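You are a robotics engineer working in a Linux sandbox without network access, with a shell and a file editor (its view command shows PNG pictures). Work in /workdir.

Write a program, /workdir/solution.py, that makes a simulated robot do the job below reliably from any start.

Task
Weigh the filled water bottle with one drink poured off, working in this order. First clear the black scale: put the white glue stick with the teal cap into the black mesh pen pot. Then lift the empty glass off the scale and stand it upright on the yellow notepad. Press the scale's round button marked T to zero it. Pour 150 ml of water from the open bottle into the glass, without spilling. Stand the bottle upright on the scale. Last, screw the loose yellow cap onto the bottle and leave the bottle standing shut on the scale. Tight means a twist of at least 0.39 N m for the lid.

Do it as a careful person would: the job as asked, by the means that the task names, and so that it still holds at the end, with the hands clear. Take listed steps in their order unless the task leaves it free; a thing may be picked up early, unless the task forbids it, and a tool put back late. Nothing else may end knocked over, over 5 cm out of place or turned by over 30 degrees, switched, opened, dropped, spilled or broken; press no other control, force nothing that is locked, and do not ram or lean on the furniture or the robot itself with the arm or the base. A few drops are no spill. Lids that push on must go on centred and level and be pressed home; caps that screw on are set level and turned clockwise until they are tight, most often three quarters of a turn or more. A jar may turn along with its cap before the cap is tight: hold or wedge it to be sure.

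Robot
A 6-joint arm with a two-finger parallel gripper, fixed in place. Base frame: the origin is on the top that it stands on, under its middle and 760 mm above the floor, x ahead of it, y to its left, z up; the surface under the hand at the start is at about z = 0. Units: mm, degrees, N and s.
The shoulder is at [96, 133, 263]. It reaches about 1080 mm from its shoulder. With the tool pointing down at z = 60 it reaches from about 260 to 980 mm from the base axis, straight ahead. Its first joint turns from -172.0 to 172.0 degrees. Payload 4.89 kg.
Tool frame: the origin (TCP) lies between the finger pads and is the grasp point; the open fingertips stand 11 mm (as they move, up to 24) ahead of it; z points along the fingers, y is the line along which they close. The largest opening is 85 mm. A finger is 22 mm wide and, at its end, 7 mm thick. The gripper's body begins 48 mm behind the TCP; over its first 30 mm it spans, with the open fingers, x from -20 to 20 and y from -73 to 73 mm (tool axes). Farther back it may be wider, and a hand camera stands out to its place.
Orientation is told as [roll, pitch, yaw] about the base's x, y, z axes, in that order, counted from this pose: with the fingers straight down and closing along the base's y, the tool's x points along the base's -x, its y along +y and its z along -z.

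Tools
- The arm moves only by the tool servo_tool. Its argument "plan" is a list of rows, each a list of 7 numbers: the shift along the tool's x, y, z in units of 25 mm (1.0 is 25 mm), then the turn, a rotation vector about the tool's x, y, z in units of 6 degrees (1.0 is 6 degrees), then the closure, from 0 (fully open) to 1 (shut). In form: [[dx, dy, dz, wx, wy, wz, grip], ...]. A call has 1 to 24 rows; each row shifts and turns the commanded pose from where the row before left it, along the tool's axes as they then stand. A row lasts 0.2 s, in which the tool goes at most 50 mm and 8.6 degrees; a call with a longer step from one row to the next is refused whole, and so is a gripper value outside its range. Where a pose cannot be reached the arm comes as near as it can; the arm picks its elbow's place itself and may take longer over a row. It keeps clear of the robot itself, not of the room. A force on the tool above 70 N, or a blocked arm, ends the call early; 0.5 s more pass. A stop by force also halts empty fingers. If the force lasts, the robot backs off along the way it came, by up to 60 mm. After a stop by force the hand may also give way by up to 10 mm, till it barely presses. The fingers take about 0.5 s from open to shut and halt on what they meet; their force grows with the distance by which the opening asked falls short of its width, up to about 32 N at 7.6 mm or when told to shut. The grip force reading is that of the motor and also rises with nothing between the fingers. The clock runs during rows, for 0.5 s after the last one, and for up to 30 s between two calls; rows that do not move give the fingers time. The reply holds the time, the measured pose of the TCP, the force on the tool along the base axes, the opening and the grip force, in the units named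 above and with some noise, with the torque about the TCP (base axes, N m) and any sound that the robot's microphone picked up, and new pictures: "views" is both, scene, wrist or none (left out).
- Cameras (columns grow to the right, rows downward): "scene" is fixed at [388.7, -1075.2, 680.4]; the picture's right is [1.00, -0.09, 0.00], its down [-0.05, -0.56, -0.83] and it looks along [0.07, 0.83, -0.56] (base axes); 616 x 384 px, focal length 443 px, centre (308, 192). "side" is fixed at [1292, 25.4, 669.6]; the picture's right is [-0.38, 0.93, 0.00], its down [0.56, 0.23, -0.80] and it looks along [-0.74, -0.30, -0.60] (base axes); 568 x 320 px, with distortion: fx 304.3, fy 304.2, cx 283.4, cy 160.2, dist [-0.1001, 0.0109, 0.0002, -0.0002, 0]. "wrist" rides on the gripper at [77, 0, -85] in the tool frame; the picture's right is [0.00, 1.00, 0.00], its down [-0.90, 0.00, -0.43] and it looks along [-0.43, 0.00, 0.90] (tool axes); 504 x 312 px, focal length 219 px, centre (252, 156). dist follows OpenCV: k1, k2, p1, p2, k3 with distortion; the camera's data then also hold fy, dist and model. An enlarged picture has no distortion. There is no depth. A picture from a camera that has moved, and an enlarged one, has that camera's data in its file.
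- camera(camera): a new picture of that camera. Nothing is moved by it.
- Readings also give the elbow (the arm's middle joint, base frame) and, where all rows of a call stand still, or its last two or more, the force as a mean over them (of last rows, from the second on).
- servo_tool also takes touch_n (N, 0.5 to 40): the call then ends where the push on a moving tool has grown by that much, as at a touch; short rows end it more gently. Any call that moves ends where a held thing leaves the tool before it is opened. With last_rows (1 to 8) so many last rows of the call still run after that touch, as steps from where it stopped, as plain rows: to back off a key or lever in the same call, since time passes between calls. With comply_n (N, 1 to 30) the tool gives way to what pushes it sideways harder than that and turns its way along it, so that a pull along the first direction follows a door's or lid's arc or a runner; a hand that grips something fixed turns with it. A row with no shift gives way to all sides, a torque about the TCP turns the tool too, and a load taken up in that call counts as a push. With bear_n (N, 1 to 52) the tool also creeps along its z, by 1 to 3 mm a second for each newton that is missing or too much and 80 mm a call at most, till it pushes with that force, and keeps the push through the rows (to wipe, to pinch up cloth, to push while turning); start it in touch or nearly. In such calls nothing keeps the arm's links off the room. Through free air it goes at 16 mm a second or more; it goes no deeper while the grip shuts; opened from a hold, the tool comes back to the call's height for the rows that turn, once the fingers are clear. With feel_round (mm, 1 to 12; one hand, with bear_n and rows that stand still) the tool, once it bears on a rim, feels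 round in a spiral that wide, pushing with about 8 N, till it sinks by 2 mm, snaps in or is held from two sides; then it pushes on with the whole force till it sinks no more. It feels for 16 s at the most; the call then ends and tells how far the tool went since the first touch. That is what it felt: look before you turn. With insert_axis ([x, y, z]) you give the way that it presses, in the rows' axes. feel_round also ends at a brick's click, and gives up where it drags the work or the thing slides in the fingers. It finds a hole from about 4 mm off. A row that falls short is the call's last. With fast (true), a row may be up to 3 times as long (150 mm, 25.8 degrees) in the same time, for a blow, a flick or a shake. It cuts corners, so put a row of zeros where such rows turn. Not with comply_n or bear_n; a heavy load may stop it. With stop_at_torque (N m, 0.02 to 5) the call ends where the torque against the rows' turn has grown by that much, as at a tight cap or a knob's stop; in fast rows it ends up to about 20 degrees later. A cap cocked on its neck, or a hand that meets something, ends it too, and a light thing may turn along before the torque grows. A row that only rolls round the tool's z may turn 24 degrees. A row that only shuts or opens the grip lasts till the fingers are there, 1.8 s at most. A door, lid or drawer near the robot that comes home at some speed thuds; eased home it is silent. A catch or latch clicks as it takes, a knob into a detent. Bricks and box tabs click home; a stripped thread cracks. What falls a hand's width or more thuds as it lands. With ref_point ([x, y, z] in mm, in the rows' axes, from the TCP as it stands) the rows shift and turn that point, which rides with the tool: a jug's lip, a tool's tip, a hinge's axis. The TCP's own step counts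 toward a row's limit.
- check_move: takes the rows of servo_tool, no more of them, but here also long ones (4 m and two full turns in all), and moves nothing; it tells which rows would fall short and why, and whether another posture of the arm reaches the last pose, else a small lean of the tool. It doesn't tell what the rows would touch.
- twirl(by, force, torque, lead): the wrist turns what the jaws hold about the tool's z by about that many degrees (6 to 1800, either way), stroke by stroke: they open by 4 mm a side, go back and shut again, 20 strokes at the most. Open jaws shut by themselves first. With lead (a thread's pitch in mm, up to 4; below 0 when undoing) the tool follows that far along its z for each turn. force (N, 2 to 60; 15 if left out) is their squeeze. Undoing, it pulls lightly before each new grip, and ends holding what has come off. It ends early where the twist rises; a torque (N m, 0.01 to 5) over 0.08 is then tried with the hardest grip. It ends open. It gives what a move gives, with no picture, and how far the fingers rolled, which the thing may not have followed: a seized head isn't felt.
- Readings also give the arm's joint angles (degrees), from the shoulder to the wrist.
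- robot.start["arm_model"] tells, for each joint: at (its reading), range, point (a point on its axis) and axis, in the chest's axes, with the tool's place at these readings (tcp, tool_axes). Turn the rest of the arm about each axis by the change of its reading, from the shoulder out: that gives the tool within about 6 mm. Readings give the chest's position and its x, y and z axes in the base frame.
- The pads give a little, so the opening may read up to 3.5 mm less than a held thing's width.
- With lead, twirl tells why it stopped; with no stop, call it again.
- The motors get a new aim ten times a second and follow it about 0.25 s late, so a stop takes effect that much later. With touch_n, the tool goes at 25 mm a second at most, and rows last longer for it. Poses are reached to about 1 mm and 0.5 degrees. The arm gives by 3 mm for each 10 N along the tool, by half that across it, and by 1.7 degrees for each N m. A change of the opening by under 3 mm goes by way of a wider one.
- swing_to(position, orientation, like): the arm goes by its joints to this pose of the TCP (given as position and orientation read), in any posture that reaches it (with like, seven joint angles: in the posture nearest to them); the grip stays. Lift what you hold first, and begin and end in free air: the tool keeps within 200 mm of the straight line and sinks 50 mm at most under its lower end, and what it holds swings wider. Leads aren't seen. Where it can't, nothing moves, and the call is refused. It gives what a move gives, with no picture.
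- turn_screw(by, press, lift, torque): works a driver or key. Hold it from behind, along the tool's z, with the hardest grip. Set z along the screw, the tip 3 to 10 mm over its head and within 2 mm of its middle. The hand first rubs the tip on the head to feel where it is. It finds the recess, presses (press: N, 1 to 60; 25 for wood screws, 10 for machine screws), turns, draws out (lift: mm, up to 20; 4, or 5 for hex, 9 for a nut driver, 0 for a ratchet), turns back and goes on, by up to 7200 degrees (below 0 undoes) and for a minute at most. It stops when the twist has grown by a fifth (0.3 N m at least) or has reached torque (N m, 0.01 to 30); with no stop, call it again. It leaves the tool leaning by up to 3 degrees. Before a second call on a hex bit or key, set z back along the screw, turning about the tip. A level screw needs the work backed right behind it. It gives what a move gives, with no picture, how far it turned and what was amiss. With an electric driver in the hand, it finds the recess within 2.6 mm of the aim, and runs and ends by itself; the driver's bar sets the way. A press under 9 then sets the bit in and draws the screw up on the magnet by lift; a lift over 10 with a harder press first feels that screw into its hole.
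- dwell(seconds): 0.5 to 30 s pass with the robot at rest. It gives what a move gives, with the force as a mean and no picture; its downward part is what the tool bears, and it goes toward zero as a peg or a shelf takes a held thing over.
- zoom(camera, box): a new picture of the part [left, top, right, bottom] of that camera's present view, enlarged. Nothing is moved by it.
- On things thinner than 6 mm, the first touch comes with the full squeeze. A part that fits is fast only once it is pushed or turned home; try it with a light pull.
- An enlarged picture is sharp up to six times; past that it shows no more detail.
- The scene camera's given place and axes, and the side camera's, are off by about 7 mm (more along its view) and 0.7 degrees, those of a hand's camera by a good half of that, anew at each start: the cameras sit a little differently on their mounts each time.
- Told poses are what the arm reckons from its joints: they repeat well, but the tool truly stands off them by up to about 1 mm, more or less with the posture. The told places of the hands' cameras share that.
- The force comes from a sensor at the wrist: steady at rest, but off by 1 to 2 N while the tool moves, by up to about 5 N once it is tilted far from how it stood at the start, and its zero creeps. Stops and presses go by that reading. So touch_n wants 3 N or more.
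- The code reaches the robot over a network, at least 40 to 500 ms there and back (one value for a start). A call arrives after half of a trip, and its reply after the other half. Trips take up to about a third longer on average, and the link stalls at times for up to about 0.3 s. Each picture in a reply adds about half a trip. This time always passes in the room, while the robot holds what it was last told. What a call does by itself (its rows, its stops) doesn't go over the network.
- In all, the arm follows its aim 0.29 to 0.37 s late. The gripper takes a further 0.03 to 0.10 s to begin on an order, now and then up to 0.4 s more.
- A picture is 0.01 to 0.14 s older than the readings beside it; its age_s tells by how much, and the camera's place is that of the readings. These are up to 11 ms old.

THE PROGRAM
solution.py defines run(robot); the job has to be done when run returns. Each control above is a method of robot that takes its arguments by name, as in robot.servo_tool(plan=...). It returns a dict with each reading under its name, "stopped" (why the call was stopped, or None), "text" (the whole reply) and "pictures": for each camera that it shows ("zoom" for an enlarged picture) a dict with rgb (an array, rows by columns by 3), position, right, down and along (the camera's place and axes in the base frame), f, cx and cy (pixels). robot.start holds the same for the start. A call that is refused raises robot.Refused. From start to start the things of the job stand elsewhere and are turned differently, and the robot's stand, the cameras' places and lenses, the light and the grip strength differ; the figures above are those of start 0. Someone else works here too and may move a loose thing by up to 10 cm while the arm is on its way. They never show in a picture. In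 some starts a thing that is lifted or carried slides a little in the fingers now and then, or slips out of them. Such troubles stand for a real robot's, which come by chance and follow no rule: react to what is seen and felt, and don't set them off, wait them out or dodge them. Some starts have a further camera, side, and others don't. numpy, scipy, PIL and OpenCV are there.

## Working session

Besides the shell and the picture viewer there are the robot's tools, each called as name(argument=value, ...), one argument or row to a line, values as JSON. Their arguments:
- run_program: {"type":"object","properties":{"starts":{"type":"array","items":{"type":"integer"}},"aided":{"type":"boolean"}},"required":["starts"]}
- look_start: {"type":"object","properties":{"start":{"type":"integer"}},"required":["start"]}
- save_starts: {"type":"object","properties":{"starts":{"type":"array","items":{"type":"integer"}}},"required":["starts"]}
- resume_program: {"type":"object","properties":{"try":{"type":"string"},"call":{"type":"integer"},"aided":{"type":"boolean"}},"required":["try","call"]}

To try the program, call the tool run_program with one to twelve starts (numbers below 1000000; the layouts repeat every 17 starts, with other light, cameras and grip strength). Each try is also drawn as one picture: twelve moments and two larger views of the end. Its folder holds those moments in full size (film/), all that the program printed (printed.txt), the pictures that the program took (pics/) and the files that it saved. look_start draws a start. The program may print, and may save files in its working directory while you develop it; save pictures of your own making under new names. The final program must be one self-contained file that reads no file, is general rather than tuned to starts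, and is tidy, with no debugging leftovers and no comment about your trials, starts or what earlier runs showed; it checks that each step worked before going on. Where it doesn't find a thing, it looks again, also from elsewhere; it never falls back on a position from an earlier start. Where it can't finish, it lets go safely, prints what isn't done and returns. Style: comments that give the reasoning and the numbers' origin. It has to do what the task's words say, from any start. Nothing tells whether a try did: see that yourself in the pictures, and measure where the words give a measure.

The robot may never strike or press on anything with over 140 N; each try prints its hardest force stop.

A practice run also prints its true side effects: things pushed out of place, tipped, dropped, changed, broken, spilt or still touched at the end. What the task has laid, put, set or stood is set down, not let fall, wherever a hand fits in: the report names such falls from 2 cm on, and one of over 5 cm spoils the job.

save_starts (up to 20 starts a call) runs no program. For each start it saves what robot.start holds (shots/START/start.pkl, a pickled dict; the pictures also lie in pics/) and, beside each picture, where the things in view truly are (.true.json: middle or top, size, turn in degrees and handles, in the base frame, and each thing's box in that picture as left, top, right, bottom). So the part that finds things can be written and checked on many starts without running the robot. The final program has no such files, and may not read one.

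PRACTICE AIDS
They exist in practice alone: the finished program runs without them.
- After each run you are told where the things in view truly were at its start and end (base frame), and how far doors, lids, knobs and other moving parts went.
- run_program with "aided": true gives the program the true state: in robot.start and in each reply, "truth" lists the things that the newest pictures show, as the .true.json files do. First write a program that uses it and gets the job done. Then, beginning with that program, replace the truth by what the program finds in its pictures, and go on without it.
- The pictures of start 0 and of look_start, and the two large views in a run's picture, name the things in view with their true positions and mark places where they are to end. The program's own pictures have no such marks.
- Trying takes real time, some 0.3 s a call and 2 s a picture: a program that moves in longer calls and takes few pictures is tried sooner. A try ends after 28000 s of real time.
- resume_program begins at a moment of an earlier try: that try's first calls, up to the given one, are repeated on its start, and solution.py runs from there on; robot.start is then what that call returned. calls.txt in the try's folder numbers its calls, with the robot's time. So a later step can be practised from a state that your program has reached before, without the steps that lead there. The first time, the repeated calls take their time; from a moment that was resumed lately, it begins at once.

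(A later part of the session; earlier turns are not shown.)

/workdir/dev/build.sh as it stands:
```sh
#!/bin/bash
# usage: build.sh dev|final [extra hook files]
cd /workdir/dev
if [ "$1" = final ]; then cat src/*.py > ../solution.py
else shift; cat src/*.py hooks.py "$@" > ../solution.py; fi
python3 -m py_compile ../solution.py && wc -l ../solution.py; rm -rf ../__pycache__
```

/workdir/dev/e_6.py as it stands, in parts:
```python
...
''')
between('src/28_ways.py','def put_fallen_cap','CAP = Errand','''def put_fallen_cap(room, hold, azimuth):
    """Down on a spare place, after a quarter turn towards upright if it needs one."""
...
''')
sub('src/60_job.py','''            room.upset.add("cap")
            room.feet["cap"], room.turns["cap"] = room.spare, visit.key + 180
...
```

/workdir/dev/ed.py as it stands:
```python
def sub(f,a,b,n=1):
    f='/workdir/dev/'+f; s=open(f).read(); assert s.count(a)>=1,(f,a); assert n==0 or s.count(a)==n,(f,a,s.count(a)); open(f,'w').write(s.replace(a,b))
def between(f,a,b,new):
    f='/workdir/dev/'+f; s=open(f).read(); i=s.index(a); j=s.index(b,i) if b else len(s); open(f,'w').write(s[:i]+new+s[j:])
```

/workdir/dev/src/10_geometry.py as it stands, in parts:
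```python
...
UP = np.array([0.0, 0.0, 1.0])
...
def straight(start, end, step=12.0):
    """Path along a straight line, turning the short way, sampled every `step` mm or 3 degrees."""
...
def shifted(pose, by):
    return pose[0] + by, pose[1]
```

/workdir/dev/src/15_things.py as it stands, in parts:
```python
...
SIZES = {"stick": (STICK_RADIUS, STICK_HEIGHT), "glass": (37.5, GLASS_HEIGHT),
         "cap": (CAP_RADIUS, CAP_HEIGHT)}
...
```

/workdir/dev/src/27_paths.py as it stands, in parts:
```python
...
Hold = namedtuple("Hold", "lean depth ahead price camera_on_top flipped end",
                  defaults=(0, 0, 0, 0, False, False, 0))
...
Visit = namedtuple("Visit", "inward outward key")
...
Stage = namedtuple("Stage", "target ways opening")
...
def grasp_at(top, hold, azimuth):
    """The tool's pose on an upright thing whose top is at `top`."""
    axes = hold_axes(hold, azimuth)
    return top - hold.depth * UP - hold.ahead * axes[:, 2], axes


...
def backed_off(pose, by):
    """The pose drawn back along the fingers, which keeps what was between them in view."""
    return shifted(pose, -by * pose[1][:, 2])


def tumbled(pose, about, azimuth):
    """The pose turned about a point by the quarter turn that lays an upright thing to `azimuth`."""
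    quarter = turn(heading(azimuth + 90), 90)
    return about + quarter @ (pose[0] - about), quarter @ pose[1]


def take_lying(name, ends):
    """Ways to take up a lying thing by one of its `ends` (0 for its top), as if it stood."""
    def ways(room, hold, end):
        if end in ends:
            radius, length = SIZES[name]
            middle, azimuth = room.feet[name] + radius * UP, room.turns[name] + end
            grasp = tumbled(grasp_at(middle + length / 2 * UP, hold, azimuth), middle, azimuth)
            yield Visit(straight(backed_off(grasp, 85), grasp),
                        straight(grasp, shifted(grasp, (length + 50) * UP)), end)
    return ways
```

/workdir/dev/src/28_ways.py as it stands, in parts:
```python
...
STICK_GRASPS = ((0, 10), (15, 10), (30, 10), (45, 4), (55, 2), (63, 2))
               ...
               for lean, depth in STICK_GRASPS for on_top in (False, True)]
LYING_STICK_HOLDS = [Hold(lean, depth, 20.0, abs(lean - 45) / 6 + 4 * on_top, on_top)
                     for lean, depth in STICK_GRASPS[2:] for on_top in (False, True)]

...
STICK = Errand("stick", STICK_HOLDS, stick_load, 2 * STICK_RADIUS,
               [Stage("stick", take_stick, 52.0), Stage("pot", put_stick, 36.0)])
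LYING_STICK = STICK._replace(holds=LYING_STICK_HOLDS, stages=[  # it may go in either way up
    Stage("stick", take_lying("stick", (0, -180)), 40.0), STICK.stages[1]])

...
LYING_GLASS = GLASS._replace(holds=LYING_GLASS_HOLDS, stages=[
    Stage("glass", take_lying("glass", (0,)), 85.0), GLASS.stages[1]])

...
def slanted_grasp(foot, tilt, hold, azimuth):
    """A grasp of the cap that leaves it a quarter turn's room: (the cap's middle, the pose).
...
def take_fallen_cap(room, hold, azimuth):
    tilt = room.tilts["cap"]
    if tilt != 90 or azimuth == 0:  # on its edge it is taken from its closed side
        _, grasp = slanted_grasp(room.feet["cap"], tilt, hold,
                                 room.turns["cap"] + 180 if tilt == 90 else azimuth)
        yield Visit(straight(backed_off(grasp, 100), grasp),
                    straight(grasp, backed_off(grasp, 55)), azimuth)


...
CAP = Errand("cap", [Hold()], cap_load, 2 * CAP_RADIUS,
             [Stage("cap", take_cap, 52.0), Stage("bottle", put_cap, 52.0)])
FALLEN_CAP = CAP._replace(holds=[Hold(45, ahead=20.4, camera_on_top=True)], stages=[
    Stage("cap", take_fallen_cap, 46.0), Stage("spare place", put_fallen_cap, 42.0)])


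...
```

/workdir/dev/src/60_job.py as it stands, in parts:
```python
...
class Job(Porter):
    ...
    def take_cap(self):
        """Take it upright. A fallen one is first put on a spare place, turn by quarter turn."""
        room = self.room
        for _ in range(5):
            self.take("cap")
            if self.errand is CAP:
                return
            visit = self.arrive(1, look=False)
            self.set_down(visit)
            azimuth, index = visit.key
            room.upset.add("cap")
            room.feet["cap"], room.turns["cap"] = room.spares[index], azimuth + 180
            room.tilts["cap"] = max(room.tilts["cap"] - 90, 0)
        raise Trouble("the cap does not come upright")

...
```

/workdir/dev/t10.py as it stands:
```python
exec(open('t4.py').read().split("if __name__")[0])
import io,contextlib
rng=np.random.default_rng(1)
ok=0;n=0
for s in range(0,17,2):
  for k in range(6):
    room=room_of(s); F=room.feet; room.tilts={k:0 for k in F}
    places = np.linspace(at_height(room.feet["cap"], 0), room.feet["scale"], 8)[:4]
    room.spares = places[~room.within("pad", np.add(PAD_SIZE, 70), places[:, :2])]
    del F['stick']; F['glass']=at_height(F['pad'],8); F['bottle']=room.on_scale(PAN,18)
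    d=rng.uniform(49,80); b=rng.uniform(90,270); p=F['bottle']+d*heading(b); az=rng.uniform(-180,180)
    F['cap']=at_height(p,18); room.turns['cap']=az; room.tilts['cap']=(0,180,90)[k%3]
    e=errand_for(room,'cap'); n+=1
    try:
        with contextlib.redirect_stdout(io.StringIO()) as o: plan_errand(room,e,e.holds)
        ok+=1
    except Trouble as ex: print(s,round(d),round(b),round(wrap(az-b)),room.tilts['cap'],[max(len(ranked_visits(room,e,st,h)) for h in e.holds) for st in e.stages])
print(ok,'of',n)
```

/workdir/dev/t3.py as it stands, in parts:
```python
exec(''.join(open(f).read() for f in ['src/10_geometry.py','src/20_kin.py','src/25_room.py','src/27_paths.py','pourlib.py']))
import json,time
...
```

```bash
cd /workdir/runs; for r in 013* 014* 016* 017*; do if grep -q 'TROUBLE Dropped\|held thing left' $r/log.txt 2>/dev/null; then echo == $r; grep -m1 -B3 -A1 'held thing left\|TROUBLE Dropped' $r/log.txt | cut -c1-200; grep -A60 -m1 'TROUBLE Dropped' $r/log.txt | grep 'moved' | head -3 | cut -c1-160; fi; done
```

```text
== 013_start0
89 picture wrist held_glass
#     glass in tool [0.2, 0.2, 32.8] tilt 0 yaw -112.0 
# route 35.0 top 161
90 85.6 sv  13 p 880.7,-228.9,160.6 o -0.2,0.1,-20.2 F -0.5,-0.1,-0.3 M 0,-0.07,-0.01 w 0.0 25.5 | stopped in row 13: the held thing left the tool; the commanded pose is now the measured one
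#   moved tumbler [679.0, -414.0, 92.0] -> [843.0, -277.0, 54.0] tilt 0 yaw -102.0
== 013_start6
# route 32.7 top 310
174 240.1 sv  18 p 364.6,-366.5,228.9 o -0.3,-0.2,-31.4 F -1.2,1.1,-0.8 M -0.17,-0.15,0 w 31.3 37.1
#   moved lid [280.0, -341.0, 46.0] -> [365.0, -367.0, 210.0] tilt 1 yaw 49.0
175 244.5 sv  18 p 499.3,-377.4,268.3 o 0.1,0.1,38 F 0,0.8,0.9 M -0.1,0.01,0 w 0.0 30.1 | heard: thud stopped in row 18: the held thing left the tool; the commanded pose is now the measured one
#   moved lid [365.0, -367.0, 210.0] -> [392.0, -451.0, 7.0] tilt 180 yaw 160.0
== 013_start8
195 322.1 sv stop_at_torque=0.46 16 p 660.9,-354.5,256.9 o 1.5,-1,-71.3 F 2.6,0.6,57.2 M 0.16,-0.08,0.34 w 24.4 12.1
#   moved water bottle [659.0, -354.0, 125.0] -> [663.0, -355.0, 124.0] tilt 0 yaw -35.0
#   moved lid [660.0, -354.0, 228.0] -> [663.0, -355.0, 228.0] tilt 0 yaw -135.0
196 324.3 sv  12 p 659,-352.8,265.5 o 0.2,-0.1,-72.2 F -0.5,-0.2,0.3 M 0.03,-0.07,-0.01 w 20.9 0.0 | stopped in row 8: the held thing left the tool; the commanded pose is now the measured one
197 picture wrist shut
== 014_start10
#   moved water bottle [608.0, -303.0, 125.0] -> [614.0, -304.0, 125.0] tilt 1 yaw 14.0
231 480.5 sv  6 p 607.8,-301.9,258.4 o 0.6,0.4,-139.5 F 2.7,0.2,18.7 M -0.01,-0.01,-0.01 w 22.0 1.8
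#   moved lid [612.0, -305.0, 228.0] -> [609.0, -303.0, 229.0] tilt 2 yaw -136.0
232 482.1 sv  11 p 606,-301.1,262.1 o -0.1,0.1,-139.5 F 0.5,0.3,0.9 M -0.05,0.09,0 w 20.5 0.1 | stopped in row 5: the held thing left the tool; the commanded pose is now the measured one
#   moved water bottle [612.0, -303.0, 125.0] -> [615.0, -304.0, 125.0] tilt 0 yaw 13.0
== 014_start9
160 330.2 sv stop_at_torque=0.46 16 p 604.2,-290,257.9 o 1.3,0.5,-138.2 F 1.6,0.3,57.5 M -0.1,0.11,0.33 w 22.8 11.6
#   moved water bottle [603.0, -287.0, 125.0] -> [606.0, -290.0, 124.0] tilt 0 yaw 114.0
161 332.2 sv  6 p 602.8,-288.3,259.1 o 0.6,0.4,-138.8 F 1.8,-0.9,19.3 M -0.2,-0.02,0 w 20.7 3.4
162 333.6 sv  11 p 601.6,-287.1,260.6 o -0.2,0.3,-138.9 F 0.8,0,0.8 M -0.01,0.12,0 w 20.1 0.1 | stopped in row 5: the held thing left the tool; the commanded pose is now the measured one
#   moved lid [603.0, -288.0, 228.0] -> [606.0, -290.0, 228.0] tilt 0 yaw -136.0
== 016_start11
176 400.3 sv  2 p 647.6,-346.7,257.5 o 1.4,-0.7,-98.8 F -0.4,0.3,64.6 M 0.16,0.07,0.48 w 23.1 13.3
177 401.6 dw seconds=0.5  p 647.5,-346.8,257.5 o 1.4,-0.7,-99.3 F -0.16,0.22,64.34 M 0.2,0.07,0.27 w 23.1 13.3
178 402.9 sv  2 p 647.2,-347.3,257.5 o 1.5,-0.5,-104.8 F -0.6,0,64.3 M 0.13,0.07,0.5 w 23.1 13.7
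179 404.8 sv  9 p 644.9,-345.5,259.7 o -0.1,-0.2,-105.9 F -0.7,-0.1,0 M 0,-0.06,0 w 20.7 0.0 | stopped in row 7: the held thing left the tool; the commanded pose is now the measured one
180 407.5 sv  9 p 644.9,-344.7,318.6 o -0.1,-0.3,-105.8 F -0.6,-0.1,0.1 M 0.01,-0.05,0 w 20.7 0.0
== 016_start12
171 340.3 sv  2 p 651.5,-345.1,257.5 o 1.1,-0.6,-98.4 F -1,0.5,63.8 M 0.23,0.05,0.51 w 23.2 11.3
172 341.4 dw seconds=0.5  p 651.5,-345.2,257.5 o 1.1,-0.5,-98.8 F -0.55,0.62,63.62 M 0.25,0.09,0.29 w 23.2 10.4
173 342.6 sv  2 p 651.7,-344.9,257.5 o 1.3,-0.5,-104.3 F -0.7,1.2,64.2 M 0.19,0.06,0.49 w 23.5 11.3
174 344.7 sv  9 p 648.9,-342.2,265 o -0.3,0,-105.3 F 0.3,-0.3,0.1 M 0.07,0.04,-0.01 w 20.0 0.1 | stopped in row 8: the held thing left the tool; the commanded pose is now the measured one
175 347.3 sv  9 p 648.6,-342.3,324.4 o -0.2,0,-105.3 F 1.1,-0.1,-1.4 M 0,0.15,-0.01 w 20.5 0.0
== 016_start14
177 367.1 dw seconds=0.5  p 597,-299,256.1 o 1.4,-0.6,-99 F 0.01,-0.02,62.01 M 0.32,-0.18,0.25 w 23.9 14.6
178 368.8 sv  5 p 597,-299,256.1 o 1.4,-0.6,-99.3 F 0.05,0.03,62.27 M 0.36,-0.11,0.1 w 23.9 14.7
179 369.9 sv  2 p 597.4,-298.8,256 o 1.5,-0.5,-104.7 F -0.3,1.8,62.9 M 0.16,-0.04,0.42 w 24.7 15.9
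180 371.8 sv  9 p 594.7,-296.8,263.3 o -0.1,0.1,-105.5 F 0,-0.9,0 M 0.11,-0.02,0.02 w 21.3 0.1 | stopped in row 8: the held thing left the tool; the commanded pose is now the measured one
181 374.3 sv  9 p 594.6,-296.7,323.9 o 0,0,-105.5 F 0.5,-0.3,-0.4 M 0.04,0.08,-0.02 w 21.3 0.0
== 016_start16
169 348.4 sv  2 p 600.3,-344.7,256.2 o 1.2,-0.8,-101.2 F -0.6,-0.2,64.2 M 0.14,-0.01,0.48 w 23.7 13.8
170 349.6 dw seconds=0.5  p 600.4,-344.7,256.2 o 1.2,-0.8,-101.6 F -0.56,-0.19,64.47 M 0.12,0.02,0.24 w 23.1 13.3
171 350.7 sv  2 p 600.3,-344.4,256.2 o 1.2,-0.5,-107.5 F -1.2,0,65.2 M 0.11,0.11,0.47 w 23.1 13.8
172 352.8 sv  9 p 598,-342.1,264.9 o -0.1,-0.4,-108.2 F -0.1,0.4,0.5 M -0.06,-0.03,0.01 w 20.8 0.0 | stopped in row 8: the held thing left the tool; the commanded pose is now the measured one
173 355.3 sv  9 p 597.9,-341.9,324.2 o -0.1,-0.4,-108.2 F 0.2,0.2,-0.4 M -0.02,0,0 w 20.8 0.0
== 017_start18
176 420.7 sv  2 p 649.4,-348,256.5 o 1.6,-0.7,-99.1 F -1.3,0.6,64.4 M 0.18,-0.09,0.5 w 25.1 13.4
177 422.2 dw seconds=0.5  p 649.4,-348,256.5 o 1.6,-0.7,-99.6 F -1.05,0.73,64.41 M 0.17,-0.08,0.24 w 25.1 13.7
178 423.7 sv  2 p 649.7,-347.8,256.5 o 1.6,-0.6,-104.8 F -0.8,1.2,64.3 M 0.15,-0.09,0.5 w 25.1 13.1
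179 426.1 sv  9 p 646.3,-345.3,263.8 o 0,-0.1,-106 F 0.1,-0.1,0.8 M 0,-0.01,0.01 w 21.3 0.0 | stopped in row 8: the held thing left the tool; the commanded pose is now the measured one
180 429.1 sv  9 p 646.1,-345.1,323.6 o 0,-0.1,-106 F 0.4,-0.2,0.6 M 0.01,0.03,0 w 21.3 0.1
== 017_start19
64 114.2 sv  4 p 558.6,-371.9,128.1 o 0,0.2,-50.1 F 0.6,0.1,0.4 M -0.01,0.08,-0.01 w 84.8 0.1
65 116.9 sv touch_n=5 10 p 559.4,-372.5,96.3 o 0.1,0.2,-50.1 F 0.7,-0.2,0.2 M 0.02,0.1,-0.01 w 84.8 0.0
66 118.6 sv  1 p 559.5,-372.7,96.9 o 0,-0.1,-50.1 F 0.13,0.29,2.44 M 0.06,0.08,-0.02 w 78.8 42.6
67 121.6 sv  7 p 559.4,-374.9,133.8 o -0.6,-0.2,-50.1 F 0.5,0.6,2.8 M 0.04,0.04,-0.03 w 0.0 32.7 | stopped in row 7: the held thing left the tool; the commanded pose is now the measured one
# TROUBLE Dropped what was held has left the fingers
#   moved tumbler [588.0, -353.0, 64.0] -> [594.0, -349.0, 64.0] tilt 0 yaw -180.0
== 017_start20
177 341.3 sv  2 p 647.4,-346.6,256.1 o 1.8,-0.6,-98.7 F -0.6,1.2,64.1 M 0.2,-0.25,0.49 w 25.2 14.1
178 342.4 dw seconds=0.5  p 647.4,-346.7,256.1 o 1.8,-0.5,-99.1 F -0.79,1.16,64.04 M 0.21,-0.28,0.27 w 25.2 14.1
179 343.5 sv  2 p 647.4,-346.7,256 o 2,-0.1,-104.7 F -0.5,1.1,63.9 M 0.05,-0.23,0.5 w 25.2 13.8
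180 345.5 sv  9 p 645.2,-344.1,262.1 o 0,0.2,-105.7 F -0.2,-0.5,0 M 0.06,-0.05,0.02 w 20.6 0.0 | stopped in row 8: the held thing left the tool; the commanded pose is now the measured one
181 348.1 sv  9 p 645.2,-343.9,321.2 o 0,0.2,-105.8 F -0.3,-0.2,-0.5 M 0.02,-0.06,0 w 20.6 0.1
== 017_start21
171 339.5 sv  2 p 650.6,-296.1,257.2 o 1.5,-0.8,-95.2 F 0.1,0.1,63.7 M 0.29,-0.03,0.52 w 24.4 13.1
172 340.6 dw seconds=0.5  p 650.6,-296.2,257.2 o 1.5,-0.8,-95.7 F 0.27,0.32,63.51 M 0.28,-0.03,0.29 w 24.4 13.1
173 341.8 sv  2 p 650.2,-296.2,257.1 o 1.7,-0.6,-101.1 F 1.1,-0.4,63 M 0.12,-0.09,0.48 w 24.4 13.0
174 343.8 sv  9 p 647.1,-293.9,260.9 o -0.3,-0.2,-102.3 F 0.1,-0.5,0.3 M 0.09,-0.01,0.01 w 20.9 0.2 | stopped in row 7: the held thing left the tool; the commanded pose is now the measured one
175 346.4 sv  9 p 647,-293.8,320.9 o -0.2,-0.2,-102.3 F 0,-0.7,0.1 M 0.12,0,0 w 20.9 0.1
== 017_start22
46 95.0 sv  1 p 620.4,-381.7,118.9 o -0.2,45,-80.3 F 0.13,-0.19,1.26 M -0.04,-0.06,0 w 24.9 35.8
47 97.3 sv  7 p 620,-381.9,153.5 o 0.2,44.9,-79.6 F 0,0.8,-0.7 M -0.01,-0.02,0 w 24.9 35.9
48 101.2 sv  15 p 839.5,-271.5,196.2 o -0.1,45,-135 F -0.3,-1.6,-0.3 M 0.17,-0.09,0.1 w 24.3 35.7
49 105.3 sv  15 p 916.5,-259,238.2 o 0.3,44.9,170.1 F -0.6,-2,-1.1 M 0.21,-0.2,0.22 w 0.0 26.5 | heard: thud stopped in row 15: the held thing left the tool; the commanded pose is now the measured one
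# TROUBLE Dropped what was held has left the fingers
== 017_start23
171 356.1 sv  5 p 649,-347.4,257.1 o 1.7,-0.9,-99.6 F 1.09,-0.28,61.58 M 0.09,-0.13,0.1 w 25.2 12.8
172 358.1 sv  5 p 649.1,-347.5,257.1 o 1.7,-0.9,-99.8 F 0.49,0.03,63.53 M 0.12,-0.13,0.03 w 25.2 13.1
173 359.4 sv  2 p 649.3,-346.9,257 o 1.7,-0.9,-104.9 F -1.8,-0.2,63.7 M 0.14,-0.1,0.46 w 25.2 13.1
174 361.6 sv  9 p 646.5,-345,263.9 o 0.2,-0.3,-105.9 F 0.2,0.2,0 M -0.02,0.02,0 w 20.4 0.0 | stopped in row 8: the held thing left the tool; the commanded pose is now the measured one
175 364.3 sv  9 p 646.6,-345,323.7 o 0.2,-0.4,-106 F 0.3,1.1,0.2 M -0.12,0.06,-0.03 w 20.4 0.1
== 017_start24
176 355.8 sv  2 p 648.6,-345.7,256.5 o 1.6,-0.8,-98.6 F 0.9,0.2,64.1 M 0.23,-0.08,0.42 w 24.4 13.0
177 356.9 dw seconds=0.5  p 648.6,-345.8,256.5 o 1.6,-0.7,-98.9 F 0.84,0.44,64.36 M 0.23,-0.11,0.22 w 23.9 13.7
178 358.1 sv  2 p 648.4,-345.7,256.5 o 1.7,-0.6,-104.3 F 0.2,0.1,64.1 M 0.21,-0.08,0.52 w 24.4 13.4
179 360.1 sv  9 p 646,-342.9,259.6 o 0.1,-0.3,-105.4 F 0.9,-0.3,0.9 M 0.04,0.13,0 w 20.9 0.1 | stopped in row 7: the held thing left the tool; the commanded pose is now the measured one
180 362.7 sv  9 p 645.7,-342.8,319.4 o 0,-0.3,-105.4 F 0.9,-0.4,0.4 M 0.06,0.12,-0.01 w 20.9 0.0
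== 017_start25
230 473.1 sv  5 p 657.8,-354.3,206.2 o 6,2.3,177 F 1.86,-1.09,63.43 M -0.95,0.48,0.04 w 86.4 1.2
231 475.0 sv  5 p 658.4,-354.6,206 o 6.1,2.3,176.9 F 0.71,-0.65,65.16 M -0.93,0.5,0.03 w 86.4 1.4
232 476.2 sv  2 p 658.3,-354.6,206.3 o 5.5,2.9,171.7 F 0.8,1.1,66.2 M -1,0.64,0.27 w 86.4 1.5
233 479.3 sv  9 p 655.4,-352.8,237.8 o 2.9,2.3,170.7 F -0.1,1.1,3.6 M -0.06,-0.05,-0.03 w 31.2 23.0 | stopped in row 9: the held thing left the tool; the commanded pose is now the measured one
#   moved water bottle [657.0, -361.0, 124.0] -> [656.0, -366.0, 125.0] tilt 3 yaw -43.0
== 017_start26
171 365.9 sv  2 p 598.4,-298.3,256.4 o 1.6,-0.7,-98.1 F -0.9,1.4,64.7 M 0.17,-0.27,0.49 w 26.1 15.3
172 367.2 dw seconds=0.5  p 598.4,-298.4,256.4 o 1.6,-0.7,-98.6 F -0.58,1.12,65.01 M 0.25,-0.17,0.23 w 26.1 15.7
173 368.6 sv  2 p 598.7,-298.3,256.2 o 1.6,-0.6,-104.1 F -1.1,1.8,65.8 M 0.17,-0.25,0.49 w 26.4 15.7
174 370.8 sv  9 p 596.1,-296,262.7 o 0.1,-0.3,-105.3 F -0.6,-0.2,0.9 M 0.04,-0.1,0.01 w 20.9 0.2 | stopped in row 8: the held thing left the tool; the commanded pose is now the measured one
175 373.5 sv  9 p 596.1,-295.8,322.3 o 0.1,-0.3,-105.3 F -0.5,0,-0.1 M 0,-0.09,0 w 20.9 0.1
== 017_start27
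173 346.2 sv  2 p 597.3,-296.9,256.7 o 1.6,-0.6,-98.1 F 0,0.6,61.9 M 0.26,-0.15,0.46 w 26.4 13.9
174 347.3 dw seconds=0.5  p 597.3,-296.9,256.7 o 1.6,-0.6,-98.5 F 0.17,0.88,61.74 M 0.22,-0.14,0.23 w 26.4 14.9
175 348.5 sv  2 p 598,-297.1,256.7 o 1.5,-0.4,-104 F 0.7,1.2,61.5 M 0.19,-0.08,0.44 w 26.4 14.5
176 350.5 sv  9 p 594.8,-294.9,264.7 o -0.1,0,-105.2 F 0.4,0,-0.3 M -0.01,0.05,-0.02 w 20.8 0.1 | stopped in row 8: the held thing left the tool; the commanded pose is now the measured one
177 353.1 sv  9 p 594.7,-294.9,324.2 o -0.1,0,-105.2 F 0.2,-0.2,-0.5 M 0.01,0.03,-0.03 w 20.8 0.1
```

```bash
cd /workdir/dev; python3 - <<'E'
from ed import *
s=open('src/27_paths.py').read()
print(repr(s[-200:]), repr(open('src/28_ways.py').read()[:100]))
between('src/27_paths.py','def take_lying(',None,'''def take_lying(name):
    """The way to take up a lying thing: as if it stood, so that it can be set down upright."""
    def ways(room, hold, key):
        if key == 0:
            radius, length = SIZES[name]
            middle, azimuth = room.feet[name] + radius * UP, room.turns[name] + hold.end
            grasp = tumbled(grasp_at(middle + length / 2 * UP, hold, azimuth), middle, azimuth)
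            yield Visit(straight(backed_off(grasp, 85), grasp),
                        straight(grasp, shifted(grasp, (length + 50) * UP)), key)
    return ways


''')
sub('src/28_ways.py','''LYING_STICK_HOLDS = [Hold(lean, depth, 20.0, abs(lean - 45) / 6 + 4 * on_top, on_top)
                     for lean, depth in STICK_GRASPS[2:] for on_top in (False, True)]''','''LYING_STICK_HOLDS = [  # it may go in either way up, but is better seen with its cap on top
    Hold(lean, depth, 20.0, abs(lean - 45) / 6 + 4 * on_top + end / 30, on_top, end=end)
    for lean, depth in STICK_GRASPS[2:] for on_top in (False, True) for end in (0, 180)]''')
sub('src/28_ways.py','''LYING_STICK = STICK._replace(holds=LYING_STICK_HOLDS, stages=[  # it may go in either way up
    Stage("stick", take_lying("stick", (0, -180)), 40.0), STICK.stages[1]])''','''LYING_STICK = STICK._replace(holds=LYING_STICK_HOLDS, stages=[
    Stage("stick", take_lying("stick"), 40.0), STICK.stages[1]])''')
sub('src/28_ways.py','take_lying("glass", (0,))','take_lying("glass")')
sub('src/28_ways.py','''    if tilt != 90 or azimuth == 0:  # on its edge it is taken from its closed side
        _, grasp = slanted_grasp(room.feet["cap"], tilt, hold,
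                                 room.turns["cap"] + 180 if tilt == 90 else azimuth)''','''    if tilt != 90 or azimuth == 0:  # on its edge, only its closed side leads straight to upright
        _, grasp = slanted_grasp(room.feet["cap"], tilt, hold,
                                 room.turns["cap"] + 180 - hold.end if tilt == 90 else azimuth)''')
sub('src/28_ways.py','''FALLEN_CAP = CAP._replace(holds=[Hold(45, ahead=20.4, camera_on_top=True)], stages=[
    Stage("cap", take_fallen_cap, 46.0), Stage("spare place", put_fallen_cap, 42.0)])''','''FALLEN_CAP = CAP._replace(
    holds=[Hold(45, 0, 20.4, end / 6, camera_on_top=True, end=end) for end in (0, 180)],
    stages=[Stage("cap", take_fallen_cap, 46.0), Stage("spare place", put_fallen_cap, 42.0)])''')
E
python3 t10.py; python3 t8.py cap; python3 t8.py stick | tail -1
```

```text
'P, hold, azimuth), middle, azimuth)\n            yield Visit(straight(backed_off(grasp, 85), grasp),\n                        straight(grasp, shifted(grasp, (length + 50) * UP)), end)\n    return ways\n\n\n' '# ---- the glue stick ----\n\n# A far pot is reached only with a leaning hand. The more it leans, the '
0 63 114 -149 90 [0, 6]
10 52 204 113 90 [0, 6]
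10 60 188 63 90 [0, 6]
12 71 113 -158 90 [0, 6]
12 60 171 142 90 [0, 6]
14 64 128 99 90 [0, 6]
48 of 54
0 [ 683. -299.   18.] 157 90 [0, 6] near {'bottle': 58, 'scale': 74}
5 [ 658. -311.   18.] 173 90 [0, 6] near {'bottle': 59, 'scale': 58}
8 [ 561. -327.    0.] 148 90 [0, 6] near {'bottle': 91, 'scale': 97}
9 [ 579. -371.   18.] -43 90 [0, 6] near {'bottle': 77, 'scale': 60}
13 [ 504. -277.    0.] 3 90 [0, 6] near {}
cap 46 of 51
stick 39 of 51
```

```bash
cd /workdir/dev; python3 - <<'E'
from ed import *
sub('src/60_job.py','''room.tilts["cap"] = max(room.tilts["cap"] - 90, 0)''','''room.tilts["cap"] = max(room.tilts["cap"] - 90, 0) + self.hold.end''')
E
./build.sh dev; cat summ.py
```

```text
1949 ../solution.py
import sys,re,numpy as np
for d in sys.argv[1:]:
    L=open(d.rstrip('/')+'/log.txt').read().split('\n'); print('==',d)
    last=''; errs=[]; bel={}
    for i,l in enumerate(L):
        if re.match(r'\d+ [\d.]+ ',l): last=l
        m=re.match(r'# saw (\w+) .* belief ([\d.]+)(?: tilt \d+ turn \S+)?(?: err \[(.*)\])?',l)
        if m:
            bel[m[1]]=min(bel.get(m[1],9),float(m[2]))
            if m[3]:
                e=np.hypot(*[float(x) for x in m[3].split(',')][:2])
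                if e>4.5: print('   ',l[:100],'after',last[:9])
        m=re.match(r'#   moved (.*?) (\[.*?\]) -> (\[.*?\]) tilt (\d+)',l)
        if m and (np.linalg.norm(np.subtract(eval(m[2]),eval(m[3])))>7 or int(m[4])>2): print('   ',l[4:120],'| after',last[:50])
        if re.search('TROUBLE|CRASH|leant|blocked|thud|crack|held thing|feel_round|# weak',l): print('  ',l[:260])
    H=[re.search(r'held (.*?) (\[.*\]) tilt (\d+)',l) for l in L]; seen={}
    for m in H:
        if m:
            v=np.array(eval(m[2]))
            if m[1] in seen and np.linalg.norm(v-seen[m[1]])>2.5: print('    slid',m[1],seen[m[1]],'->',v,'tilt',m[3])
            seen[m[1]]=v
    print('   touch',*[l.split()[-1] for l in L if l.startswith('# touch')],'| hand',*[l[10:] .replace(' ','/') for l in L if l.startswith('# in hand')],'| belief',*['%s %.2f'%(k[:3],v) for k,v in bel.items()])
    tw=[re.search(r' F (\S+) M \S+,(\S+) w',l) for l in L if ' sv  2 p' in l]
    print('   twist',*[m[2] for m in tw if float(m[1].split(',')[2])>30],'| dw',*[l.split(' F ')[1].split()[0].split(',')[2] for l in L if 'dw seconds=1 ' in l][::1],'|',last[:10])
```

run_program(
  starts=[29,30,31,32,33,34,35,36],
)

```text
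start 29: the program ran to its end; ended at 346 s after 187 calls; force stops 0; side effects: none; picture: runs/023_start29/film.png
truly, at the start (base frame, mm): glue stick middle [699.0, -387.0, 67.0], turned 37.0 degrees; empty pen pot middle [901.0, -438.0, 49.0], turned 16.0 degrees; tumbler middle [608.0, -382.0, 64.0], turned 152.0 degrees; small notepad middle [875.0, -135.0, 4.0], turned 3.0 degrees; kitchen scale tare button middle [705.0, -451.0, 19.0], slid to -0.0 (shut 0.0, open 2.0); water bottle middle [394.0, -463.0, 107.0], turned 140.0 degrees; kitchen scale pan top [650.0, -347.0, 18.0], turned 0.0 degrees; purple flower stamp middle [421.0, -8.0, 26.0], turned 75.0 degrees; blue moon stamp middle [369.0, 8.0, 26.0], turned 50.0 degrees; thank you stamp middle [465.0, -120.0, 35.0], turned -27.0 degrees; stamp tray middle [370.0, 0.0, 9.0], turned 0.0 degrees; orange sun stamp middle [317.0, -8.0, 26.0], turned 25.0 degrees; well done stamp middle [460.0, -190.0, 35.0], turned 14.0 degrees
truly, at the end (base frame, mm): glue stick middle [900.0, -436.0, 53.0], turned 8.0 degrees; empty pen pot middle [901.0, -438.0, 49.0], turned 16.0 degrees; tumbler middle [876.0, -144.0, 54.0], turned -167.0 degrees; small notepad middle [875.0, -135.0, 4.0], turned 3.0 degrees; kitchen scale tare button middle [705.0, -451.0, 19.0], slid to -0.0 (shut 0.0, open 2.0); water bottle middle [648.0, -352.0, 125.0], turned 70.0 degrees; kitchen scale pan top [650.0, -347.0, 18.0], turned 0.0 degrees; lid middle [648.0, -352.0, 228.0], turned -122.0 degrees; kitchen scale middle [650.0, -365.0, 9.0], turned 0.0 degrees; well done stamp middle [460.0, -190.0, 35.0], turned 14.0 degrees
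truly, parts that move: kitchen scale tare button slides from 0 (shut) to 2 (open) mm: -0 at the start, -0 to 1.5 on the way, -0 at the end; spray bottle trigger turns from 0 (shut) to 20 (open) degrees: -0 at the start, -0 to -0 on the way, -0 at the end; desk lamp switch slides from 0 (shut) to 2 (open) mm: -0 at the start, -0 to -0 on the way, -0 at the end
All done.

start 30: the program ran to its end; ended at 403 s after 214 calls; force stops 0; side effects: none; picture: runs/023_start30/film.png
truly, at the start (base frame, mm): glue stick middle [672.0, -389.0, 67.0], turned 6.0 degrees; empty pen pot middle [954.0, -326.0, 49.0], turned 123.0 degrees; tumbler middle [614.0, -304.0, 64.0], turned 18.0 degrees; small notepad middle [875.0, -135.0, 4.0], turned 3.0 degrees; kitchen scale tare button middle [705.0, -451.0, 19.0], slid to -0.0 (shut 0.0, open 2.0); water bottle middle [249.0, -424.0, 107.0], turned 95.0 degrees; kitchen scale pan top [650.0, -347.0, 18.0], turned 0.0 degrees; lid middle [280.0, -340.0, 7.0], turned 0.0 degrees
truly, at the end (base frame, mm): glue stick middle [959.0, -331.0, 54.0], turned 10.0 degrees; empty pen pot middle [954.0, -326.0, 49.0], turned 123.0 degrees; tumbler middle [876.0, -147.0, 54.0], turned 38.0 degrees; small notepad middle [875.0, -135.0, 4.0], turned 3.0 degrees; kitchen scale tare button middle [705.0, -451.0, 19.0], slid to -0.0 (shut 0.0, open 2.0); water bottle middle [648.0, -342.0, 125.0], turned 114.0 degrees; kitchen scale pan top [650.0, -347.0, 18.0], turned 0.0 degrees; lid middle [648.0, -342.0, 228.0], turned -123.0 degrees; kitchen scale middle [650.0, -365.0, 9.0], turned 0.0 degrees; well done stamp middle [460.0, -190.0, 35.0], turned 14.0 degrees
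truly, parts that move: kitchen scale tare button slides from 0 (shut) to 2 (open) mm: -0 at the start, -0 to 1.6 on the way, -0 at the end; spray bottle trigger turns from 0 (shut) to 20 (open) degrees: -0 at the start, -0 to -0 on the way, -0 at the end; desk lamp switch slides from 0 (shut) to 2 (open) mm: -0 at the start, -0 to -0 on the way, -0 at the end
Trouble: what was held has left the fingers
All done.

start 31: the program ran to its end; ended at 1297 s after 506 calls; force stops 0; side effects: water bottle/cap on the floor; picture: runs/023_start31/film.png
truly, at the start (base frame, mm): glue stick middle [625.0, -219.0, 67.0], turned 16.0 degrees; empty pen pot middle [1025.0, -347.0, 49.0], turned -91.0 degrees; tumbler middle [568.0, -319.0, 64.0], turned -13.0 degrees; small notepad middle [825.0, -85.0, 4.0], turned 3.0 degrees; kitchen scale tare button middle [655.0, -401.0, 19.0], slid to -0.0 (shut 0.0, open 2.0); water bottle middle [406.0, -395.0, 107.0], turned -162.0 degrees; kitchen scale pan top [600.0, -297.0, 18.0], turned 0.0 degrees; well done stamp middle [410.0, -140.0, 35.0], turned 14.0 degrees; thank you stamp middle [415.0, -70.0, 35.0], turned -27.0 degrees
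truly, at the end (base frame, mm): glue stick middle [1023.0, -346.0, 53.0], turned 46.0 degrees; empty pen pot middle [1025.0, -347.0, 49.0], turned -91.0 degrees; tumbler middle [826.0, -96.0, 54.0], turned 17.0 degrees; small notepad middle [825.0, -85.0, 4.0], turned 3.0 degrees; kitchen scale tare button middle [655.0, -401.0, 19.0], slid to -0.0 (shut 0.0, open 2.0); water bottle middle [594.0, -292.0, 125.0], turned -146.0 degrees; kitchen scale pan top [600.0, -297.0, 18.0], turned 0.0 degrees; yellow star stamp middle [215.0, 58.0, 26.0], turned 0.0 degrees; cover of the yellow stamp middle [215.0, 58.0, 7.0], turned 0.0 degrees; orange sun stamp middle [269.0, 48.0, 26.0], turned 24.0 degrees; blue moon stamp middle [319.0, 58.0, 26.0], turned 50.0 degrees; stamp tray middle [320.0, 50.0, 9.0], turned 0.0 degrees; cover of the blue stamp middle [319.0, 58.0, 7.0], turned 50.0 degrees; lid of the red ink pad middle [180.0, -110.0, 10.0], turned 4.0 degrees; red ink pad middle [178.0, -110.0, 6.0], turned 4.0 degrees; purple flower stamp middle [371.0, 42.0, 26.0], turned 75.0 degrees
truly, parts that move: kitchen scale tare button slides from 0 (shut) to 2 (open) mm: -0 at the start, -0 to 1.5 on the way, -0 at the end; desk lamp switch slides from 0 (shut) to 2 (open) mm: -0 at the start, -0 to -0 on the way, -0 at the end; spray bottle trigger turns from 0 (shut) to 20 (open) degrees: -0 at the start, -0 to -0 on the way, -0 at the end
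Trouble: what was held has left the fingers
Trouble: what was held has left the fingers
Trouble: what was held has left the fingers
Trouble: what was held has left the fingers
Trouble: what was held has left the fingers
Trouble: the fingers did not close on the cap
Not done: screwing the cap tight

start 32: the program ran to its end; ended at 349 s after 186 calls; force stops 0; side effects: none; picture: runs/023_start32/film.png
truly, at the start (base frame, mm): glue stick middle [601.0, -416.0, 67.0], turned 78.0 degrees; empty pen pot middle [810.0, -369.0, 49.0], turned -113.0 degrees; tumbler middle [681.0, -388.0, 64.0], turned 109.0 degrees; small notepad middle [875.0, -135.0, 4.0], turned 3.0 degrees; kitchen scale tare button middle [705.0, -451.0, 19.0], slid to -0.0 (shut 0.0, open 2.0); water bottle middle [357.0, -271.0, 107.0], turned -66.0 degrees; kitchen scale pan top [650.0, -347.0, 18.0], turned 0.0 degrees; lid middle [280.0, -340.0, 7.0], turned 0.0 degrees
truly, at the end (base frame, mm): glue stick middle [809.0, -367.0, 53.0], turned 18.0 degrees; empty pen pot middle [810.0, -369.0, 49.0], turned -113.0 degrees; tumbler middle [876.0, -146.0, 54.0], turned 139.0 degrees; small notepad middle [875.0, -135.0, 4.0], turned 3.0 degrees; kitchen scale tare button middle [705.0, -451.0, 19.0], slid to -0.0 (shut 0.0, open 2.0); water bottle middle [649.0, -349.0, 125.0], turned -170.0 degrees; kitchen scale pan top [650.0, -347.0, 18.0], turned 0.0 degrees; lid middle [649.0, -349.0, 228.0], turned -122.0 degrees; kitchen scale middle [650.0, -365.0, 9.0], turned 0.0 degrees; well done stamp middle [460.0, -190.0, 35.0], turned 14.0 degrees
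truly, parts that move: kitchen scale tare button slides from 0 (shut) to 2 (open) mm: -0 at the start, -0 to 1.4 on the way, -0 at the end; spray bottle trigger turns from 0 (shut) to 20 (open) degrees: -0 at the start, -0 to -0 on the way, -0 at the end; desk lamp switch slides from 0 (shut) to 2 (open) mm: -0 at the start, -0 to -0 on the way, -0 at the end
All done.

start 33: the program ran to its end; ended at 374 s after 181 calls; force stops 0; side effects: none; picture: runs/023_start33/film.png
truly, at the start (base frame, mm): glue stick middle [666.0, -319.0, 67.0], turned 97.0 degrees; empty pen pot middle [773.0, -353.0, 49.0], turned 53.0 degrees; tumbler middle [593.0, -412.0, 64.0], turned -72.0 degrees; small notepad middle [825.0, -135.0, 4.0], turned 3.0 degrees; kitchen scale tare button middle [655.0, -451.0, 19.0], slid to -0.0 (shut 0.0, open 2.0); water bottle middle [450.0, -441.0, 107.0], turned -30.0 degrees; kitchen scale pan top [600.0, -347.0, 18.0], turned 0.0 degrees; lid middle [230.0, -340.0, 7.0], turned 0.0 degrees
truly, at the end (base frame, mm): glue stick middle [773.0, -352.0, 53.0], turned 107.0 degrees; empty pen pot middle [773.0, -353.0, 49.0], turned 53.0 degrees; tumbler middle [826.0, -145.0, 54.0], turned -33.0 degrees; small notepad middle [825.0, -135.0, 4.0], turned 3.0 degrees; kitchen scale tare button middle [655.0, -451.0, 19.0], slid to -0.0 (shut 0.0, open 2.0); water bottle middle [600.0, -350.0, 125.0], turned -76.0 degrees; kitchen scale pan top [600.0, -347.0, 18.0], turned 0.0 degrees; lid middle [600.0, -350.0, 228.0], turned -168.0 degrees; kitchen scale middle [600.0, -365.0, 9.0], turned 0.0 degrees; well done stamp middle [410.0, -190.0, 35.0], turned 14.0 degrees
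truly, parts that move: kitchen scale tare button slides from 0 (shut) to 2 (open) mm: -0 at the start, -0 to 1.4 on the way, -0 at the end; spray bottle trigger turns from 0 (shut) to 20 (open) degrees: -0 at the start, -0 to -0 on the way, -0 at the end; desk lamp switch slides from 0 (shut) to 2 (open) mm: -0 at the start, -0 to -0 on the way, -0 at the end
All done.

start 34: the program ran to its end; ended at 352 s after 189 calls; force stops 0; side effects: none; picture: runs/023_start34/film.png
truly, at the start (base frame, mm): glue stick middle [608.0, -277.0, 67.0], turned 17.0 degrees; empty pen pot middle [916.0, -439.0, 49.0], turned -174.0 degrees; tumbler middle [679.0, -415.0, 64.0], turned -112.0 degrees; small notepad middle [880.0, -228.0, 4.0], turned 179.0 degrees; kitchen scale tare button middle [705.0, -451.0, 19.0], slid to -0.0 (shut 0.0, open 2.0); water bottle middle [192.0, -394.0, 107.0], turned 92.0 degrees; kitchen scale pan top [650.0, -347.0, 18.0], turned 0.0 degrees; lid middle [280.0, -340.0, 7.0], turned 0.0 degrees
truly, at the end (base frame, mm): glue stick middle [915.0, -438.0, 53.0], turned 16.0 degrees; empty pen pot middle [916.0, -439.0, 49.0], turned -174.0 degrees; tumbler middle [881.0, -216.0, 54.0], turned -92.0 degrees; small notepad middle [880.0, -228.0, 4.0], turned 179.0 degrees; kitchen scale tare button middle [705.0, -451.0, 19.0], slid to -0.0 (shut 0.0, open 2.0); water bottle middle [649.0, -346.0, 125.0], turned 107.0 degrees; kitchen scale pan top [650.0, -347.0, 18.0], turned 0.0 degrees; lid middle [649.0, -346.0, 228.0], turned -122.0 degrees; kitchen scale middle [650.0, -365.0, 9.0], turned 0.0 degrees; well done stamp middle [460.0, -190.0, 35.0], turned 14.0 degrees
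truly, parts that move: kitchen scale tare button slides from 0 (shut) to 2 (open) mm: -0 at the start, -0 to 1.5 on the way, -0 at the end; spray bottle trigger turns from 0 (shut) to 20 (open) degrees: -0 at the start, -0 to -0 on the way, -0 at the end; desk lamp switch slides from 0 (shut) to 2 (open) mm: -0 at the start, -0 to -0 on the way, -0 at the end
All done.

start 35: the program ran to its end; ended at 447 s after 191 calls; force stops 0; side effects: none; picture: runs/023_start35/film.png
truly, at the start (base frame, mm): glue stick middle [582.0, -413.0, 67.0], turned -108.0 degrees; empty pen pot middle [949.0, -427.0, 49.0], turned 53.0 degrees; tumbler middle [613.0, -329.0, 64.0], turned -73.0 degrees; small notepad middle [875.0, -135.0, 4.0], turned 3.0 degrees; kitchen scale tare button middle [705.0, -451.0, 19.0], slid to -0.0 (shut 0.0, open 2.0); water bottle middle [314.0, -426.0, 107.0], turned 149.0 degrees; kitchen scale pan top [650.0, -347.0, 18.0], turned 0.0 degrees; well done stamp middle [460.0, -190.0, 35.0], turned 14.0 degrees; thank you stamp middle [465.0, -120.0, 35.0], turned -27.0 degrees; kitchen scale middle [650.0, -365.0, 9.0], turned 0.0 degrees; lid of the green ink pad middle [350.0, -165.0, 10.0], turned -3.0 degrees; blank sheet middle [675.0, -85.0, 0.0], its own corners [[570.0, -233.0, 0.0], [780.0, -234.0, 0.0], [780.0, 63.0, 0.0], [570.0, 63.0, 0.0]], 100% lying open; green ink pad middle [348.0, -165.0, 6.0], turned -3.0 degrees; purple flower stamp middle [421.0, -8.0, 26.0], turned 75.0 degrees
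truly, at the end (base frame, mm): glue stick middle [948.0, -426.0, 53.0], turned 142.0 degrees; empty pen pot middle [949.0, -427.0, 49.0], turned 53.0 degrees; tumbler middle [877.0, -146.0, 54.0], turned -53.0 degrees; small notepad middle [875.0, -135.0, 4.0], turned 3.0 degrees; kitchen scale tare button middle [705.0, -451.0, 19.0], slid to -0.0 (shut 0.0, open 2.0); water bottle middle [651.0, -348.0, 125.0], turned 133.0 degrees; kitchen scale pan top [650.0, -347.0, 18.0], turned 0.0 degrees; lid middle [651.0, -348.0, 228.0], turned -122.0 degrees; kitchen scale middle [650.0, -365.0, 9.0], turned 0.0 degrees; well done stamp middle [460.0, -190.0, 35.0], turned 14.0 degrees
truly, parts that move: kitchen scale tare button slides from 0 (shut) to 2 (open) mm: -0 at the start, -0 to 1.5 on the way, -0 at the end; spray bottle trigger turns from 0 (shut) to 20 (open) degrees: -0 at the start, -0 to -0 on the way, -0 at the end; desk lamp switch slides from 0 (shut) to 2 (open) mm: -0 at the start, -0 to -0 on the way, -0 at the end
All done.

start 36: the program crashed; ended at 358 s after 191 calls; force stops 0; side effects: none; picture: runs/023_start36/film.png
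truly, at the start (base frame, mm): glue stick middle [614.0, -277.0, 67.0], turned 170.0 degrees; empty pen pot middle [936.0, -315.0, 49.0], turned 48.0 degrees; tumbler middle [559.0, -374.0, 64.0], turned -172.0 degrees; small notepad middle [795.0, -282.0, 4.0], turned -4.0 degrees; kitchen scale tare button middle [655.0, -451.0, 19.0], slid to -0.0 (shut 0.0, open 2.0); water bottle middle [331.0, -295.0, 107.0], turned -157.0 degrees; kitchen scale pan top [600.0, -347.0, 18.0], turned 0.0 degrees; thank you stamp middle [415.0, -120.0, 35.0], turned -27.0 degrees; well done stamp middle [410.0, -190.0, 35.0], turned 14.0 degrees
truly, at the end (base frame, mm): glue stick middle [936.0, -316.0, 53.0], turned -149.0 degrees; empty pen pot middle [936.0, -315.0, 49.0], turned 48.0 degrees; tumbler middle [794.0, -294.0, 54.0], turned -152.0 degrees; small notepad middle [795.0, -282.0, 4.0], turned -4.0 degrees; kitchen scale tare button middle [655.0, -451.0, 19.0], slid to -0.0 (shut 0.0, open 2.0); water bottle middle [599.0, -348.0, 125.0], turned -166.0 degrees; kitchen scale pan top [600.0, -347.0, 18.0], turned 0.0 degrees; lid middle [599.0, -348.0, 228.0], turned -127.0 degrees; kitchen scale middle [600.0, -365.0, 9.0], turned 0.0 degrees; well done stamp middle [410.0, -190.0, 35.0], turned 14.0 degrees
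truly, parts that move: kitchen scale tare button slides from 0 (shut) to 2 (open) mm: -0 at the start, -0 to 1.5 on the way, -0 at the end; spray bottle trigger turns from 0 (shut) to 20 (open) degrees: -0 at the start, -0 to -0 on the way, -0 at the end
All done.
Traceback (most recent call last):
  File "solution.py", line 1945, in run
    dev_end(spy)
    ~~~~~~~^^^^^
  File "solution.py", line 1938, in dev_end
    spy.zoom(camera='scene', box=[float(v) for v in (c[0] - 40, c[1] - 25, c[0] + 40, c[1] + 25)])
    ~~~~~~~~^^^^^^^^^^^^^^^^^^^^^^^^^^^^^^^^^^^^^^^^^^^^^^^^^^^^^^^^^^^^^^^^^^^^^^^^^^^^^^^^^^^^^^
  File "solution.py", line 1894, in w
    r = getattr(self.robot, control)(**args)
Refused: 390.78296751880407 is not a number from 0 to 384
```

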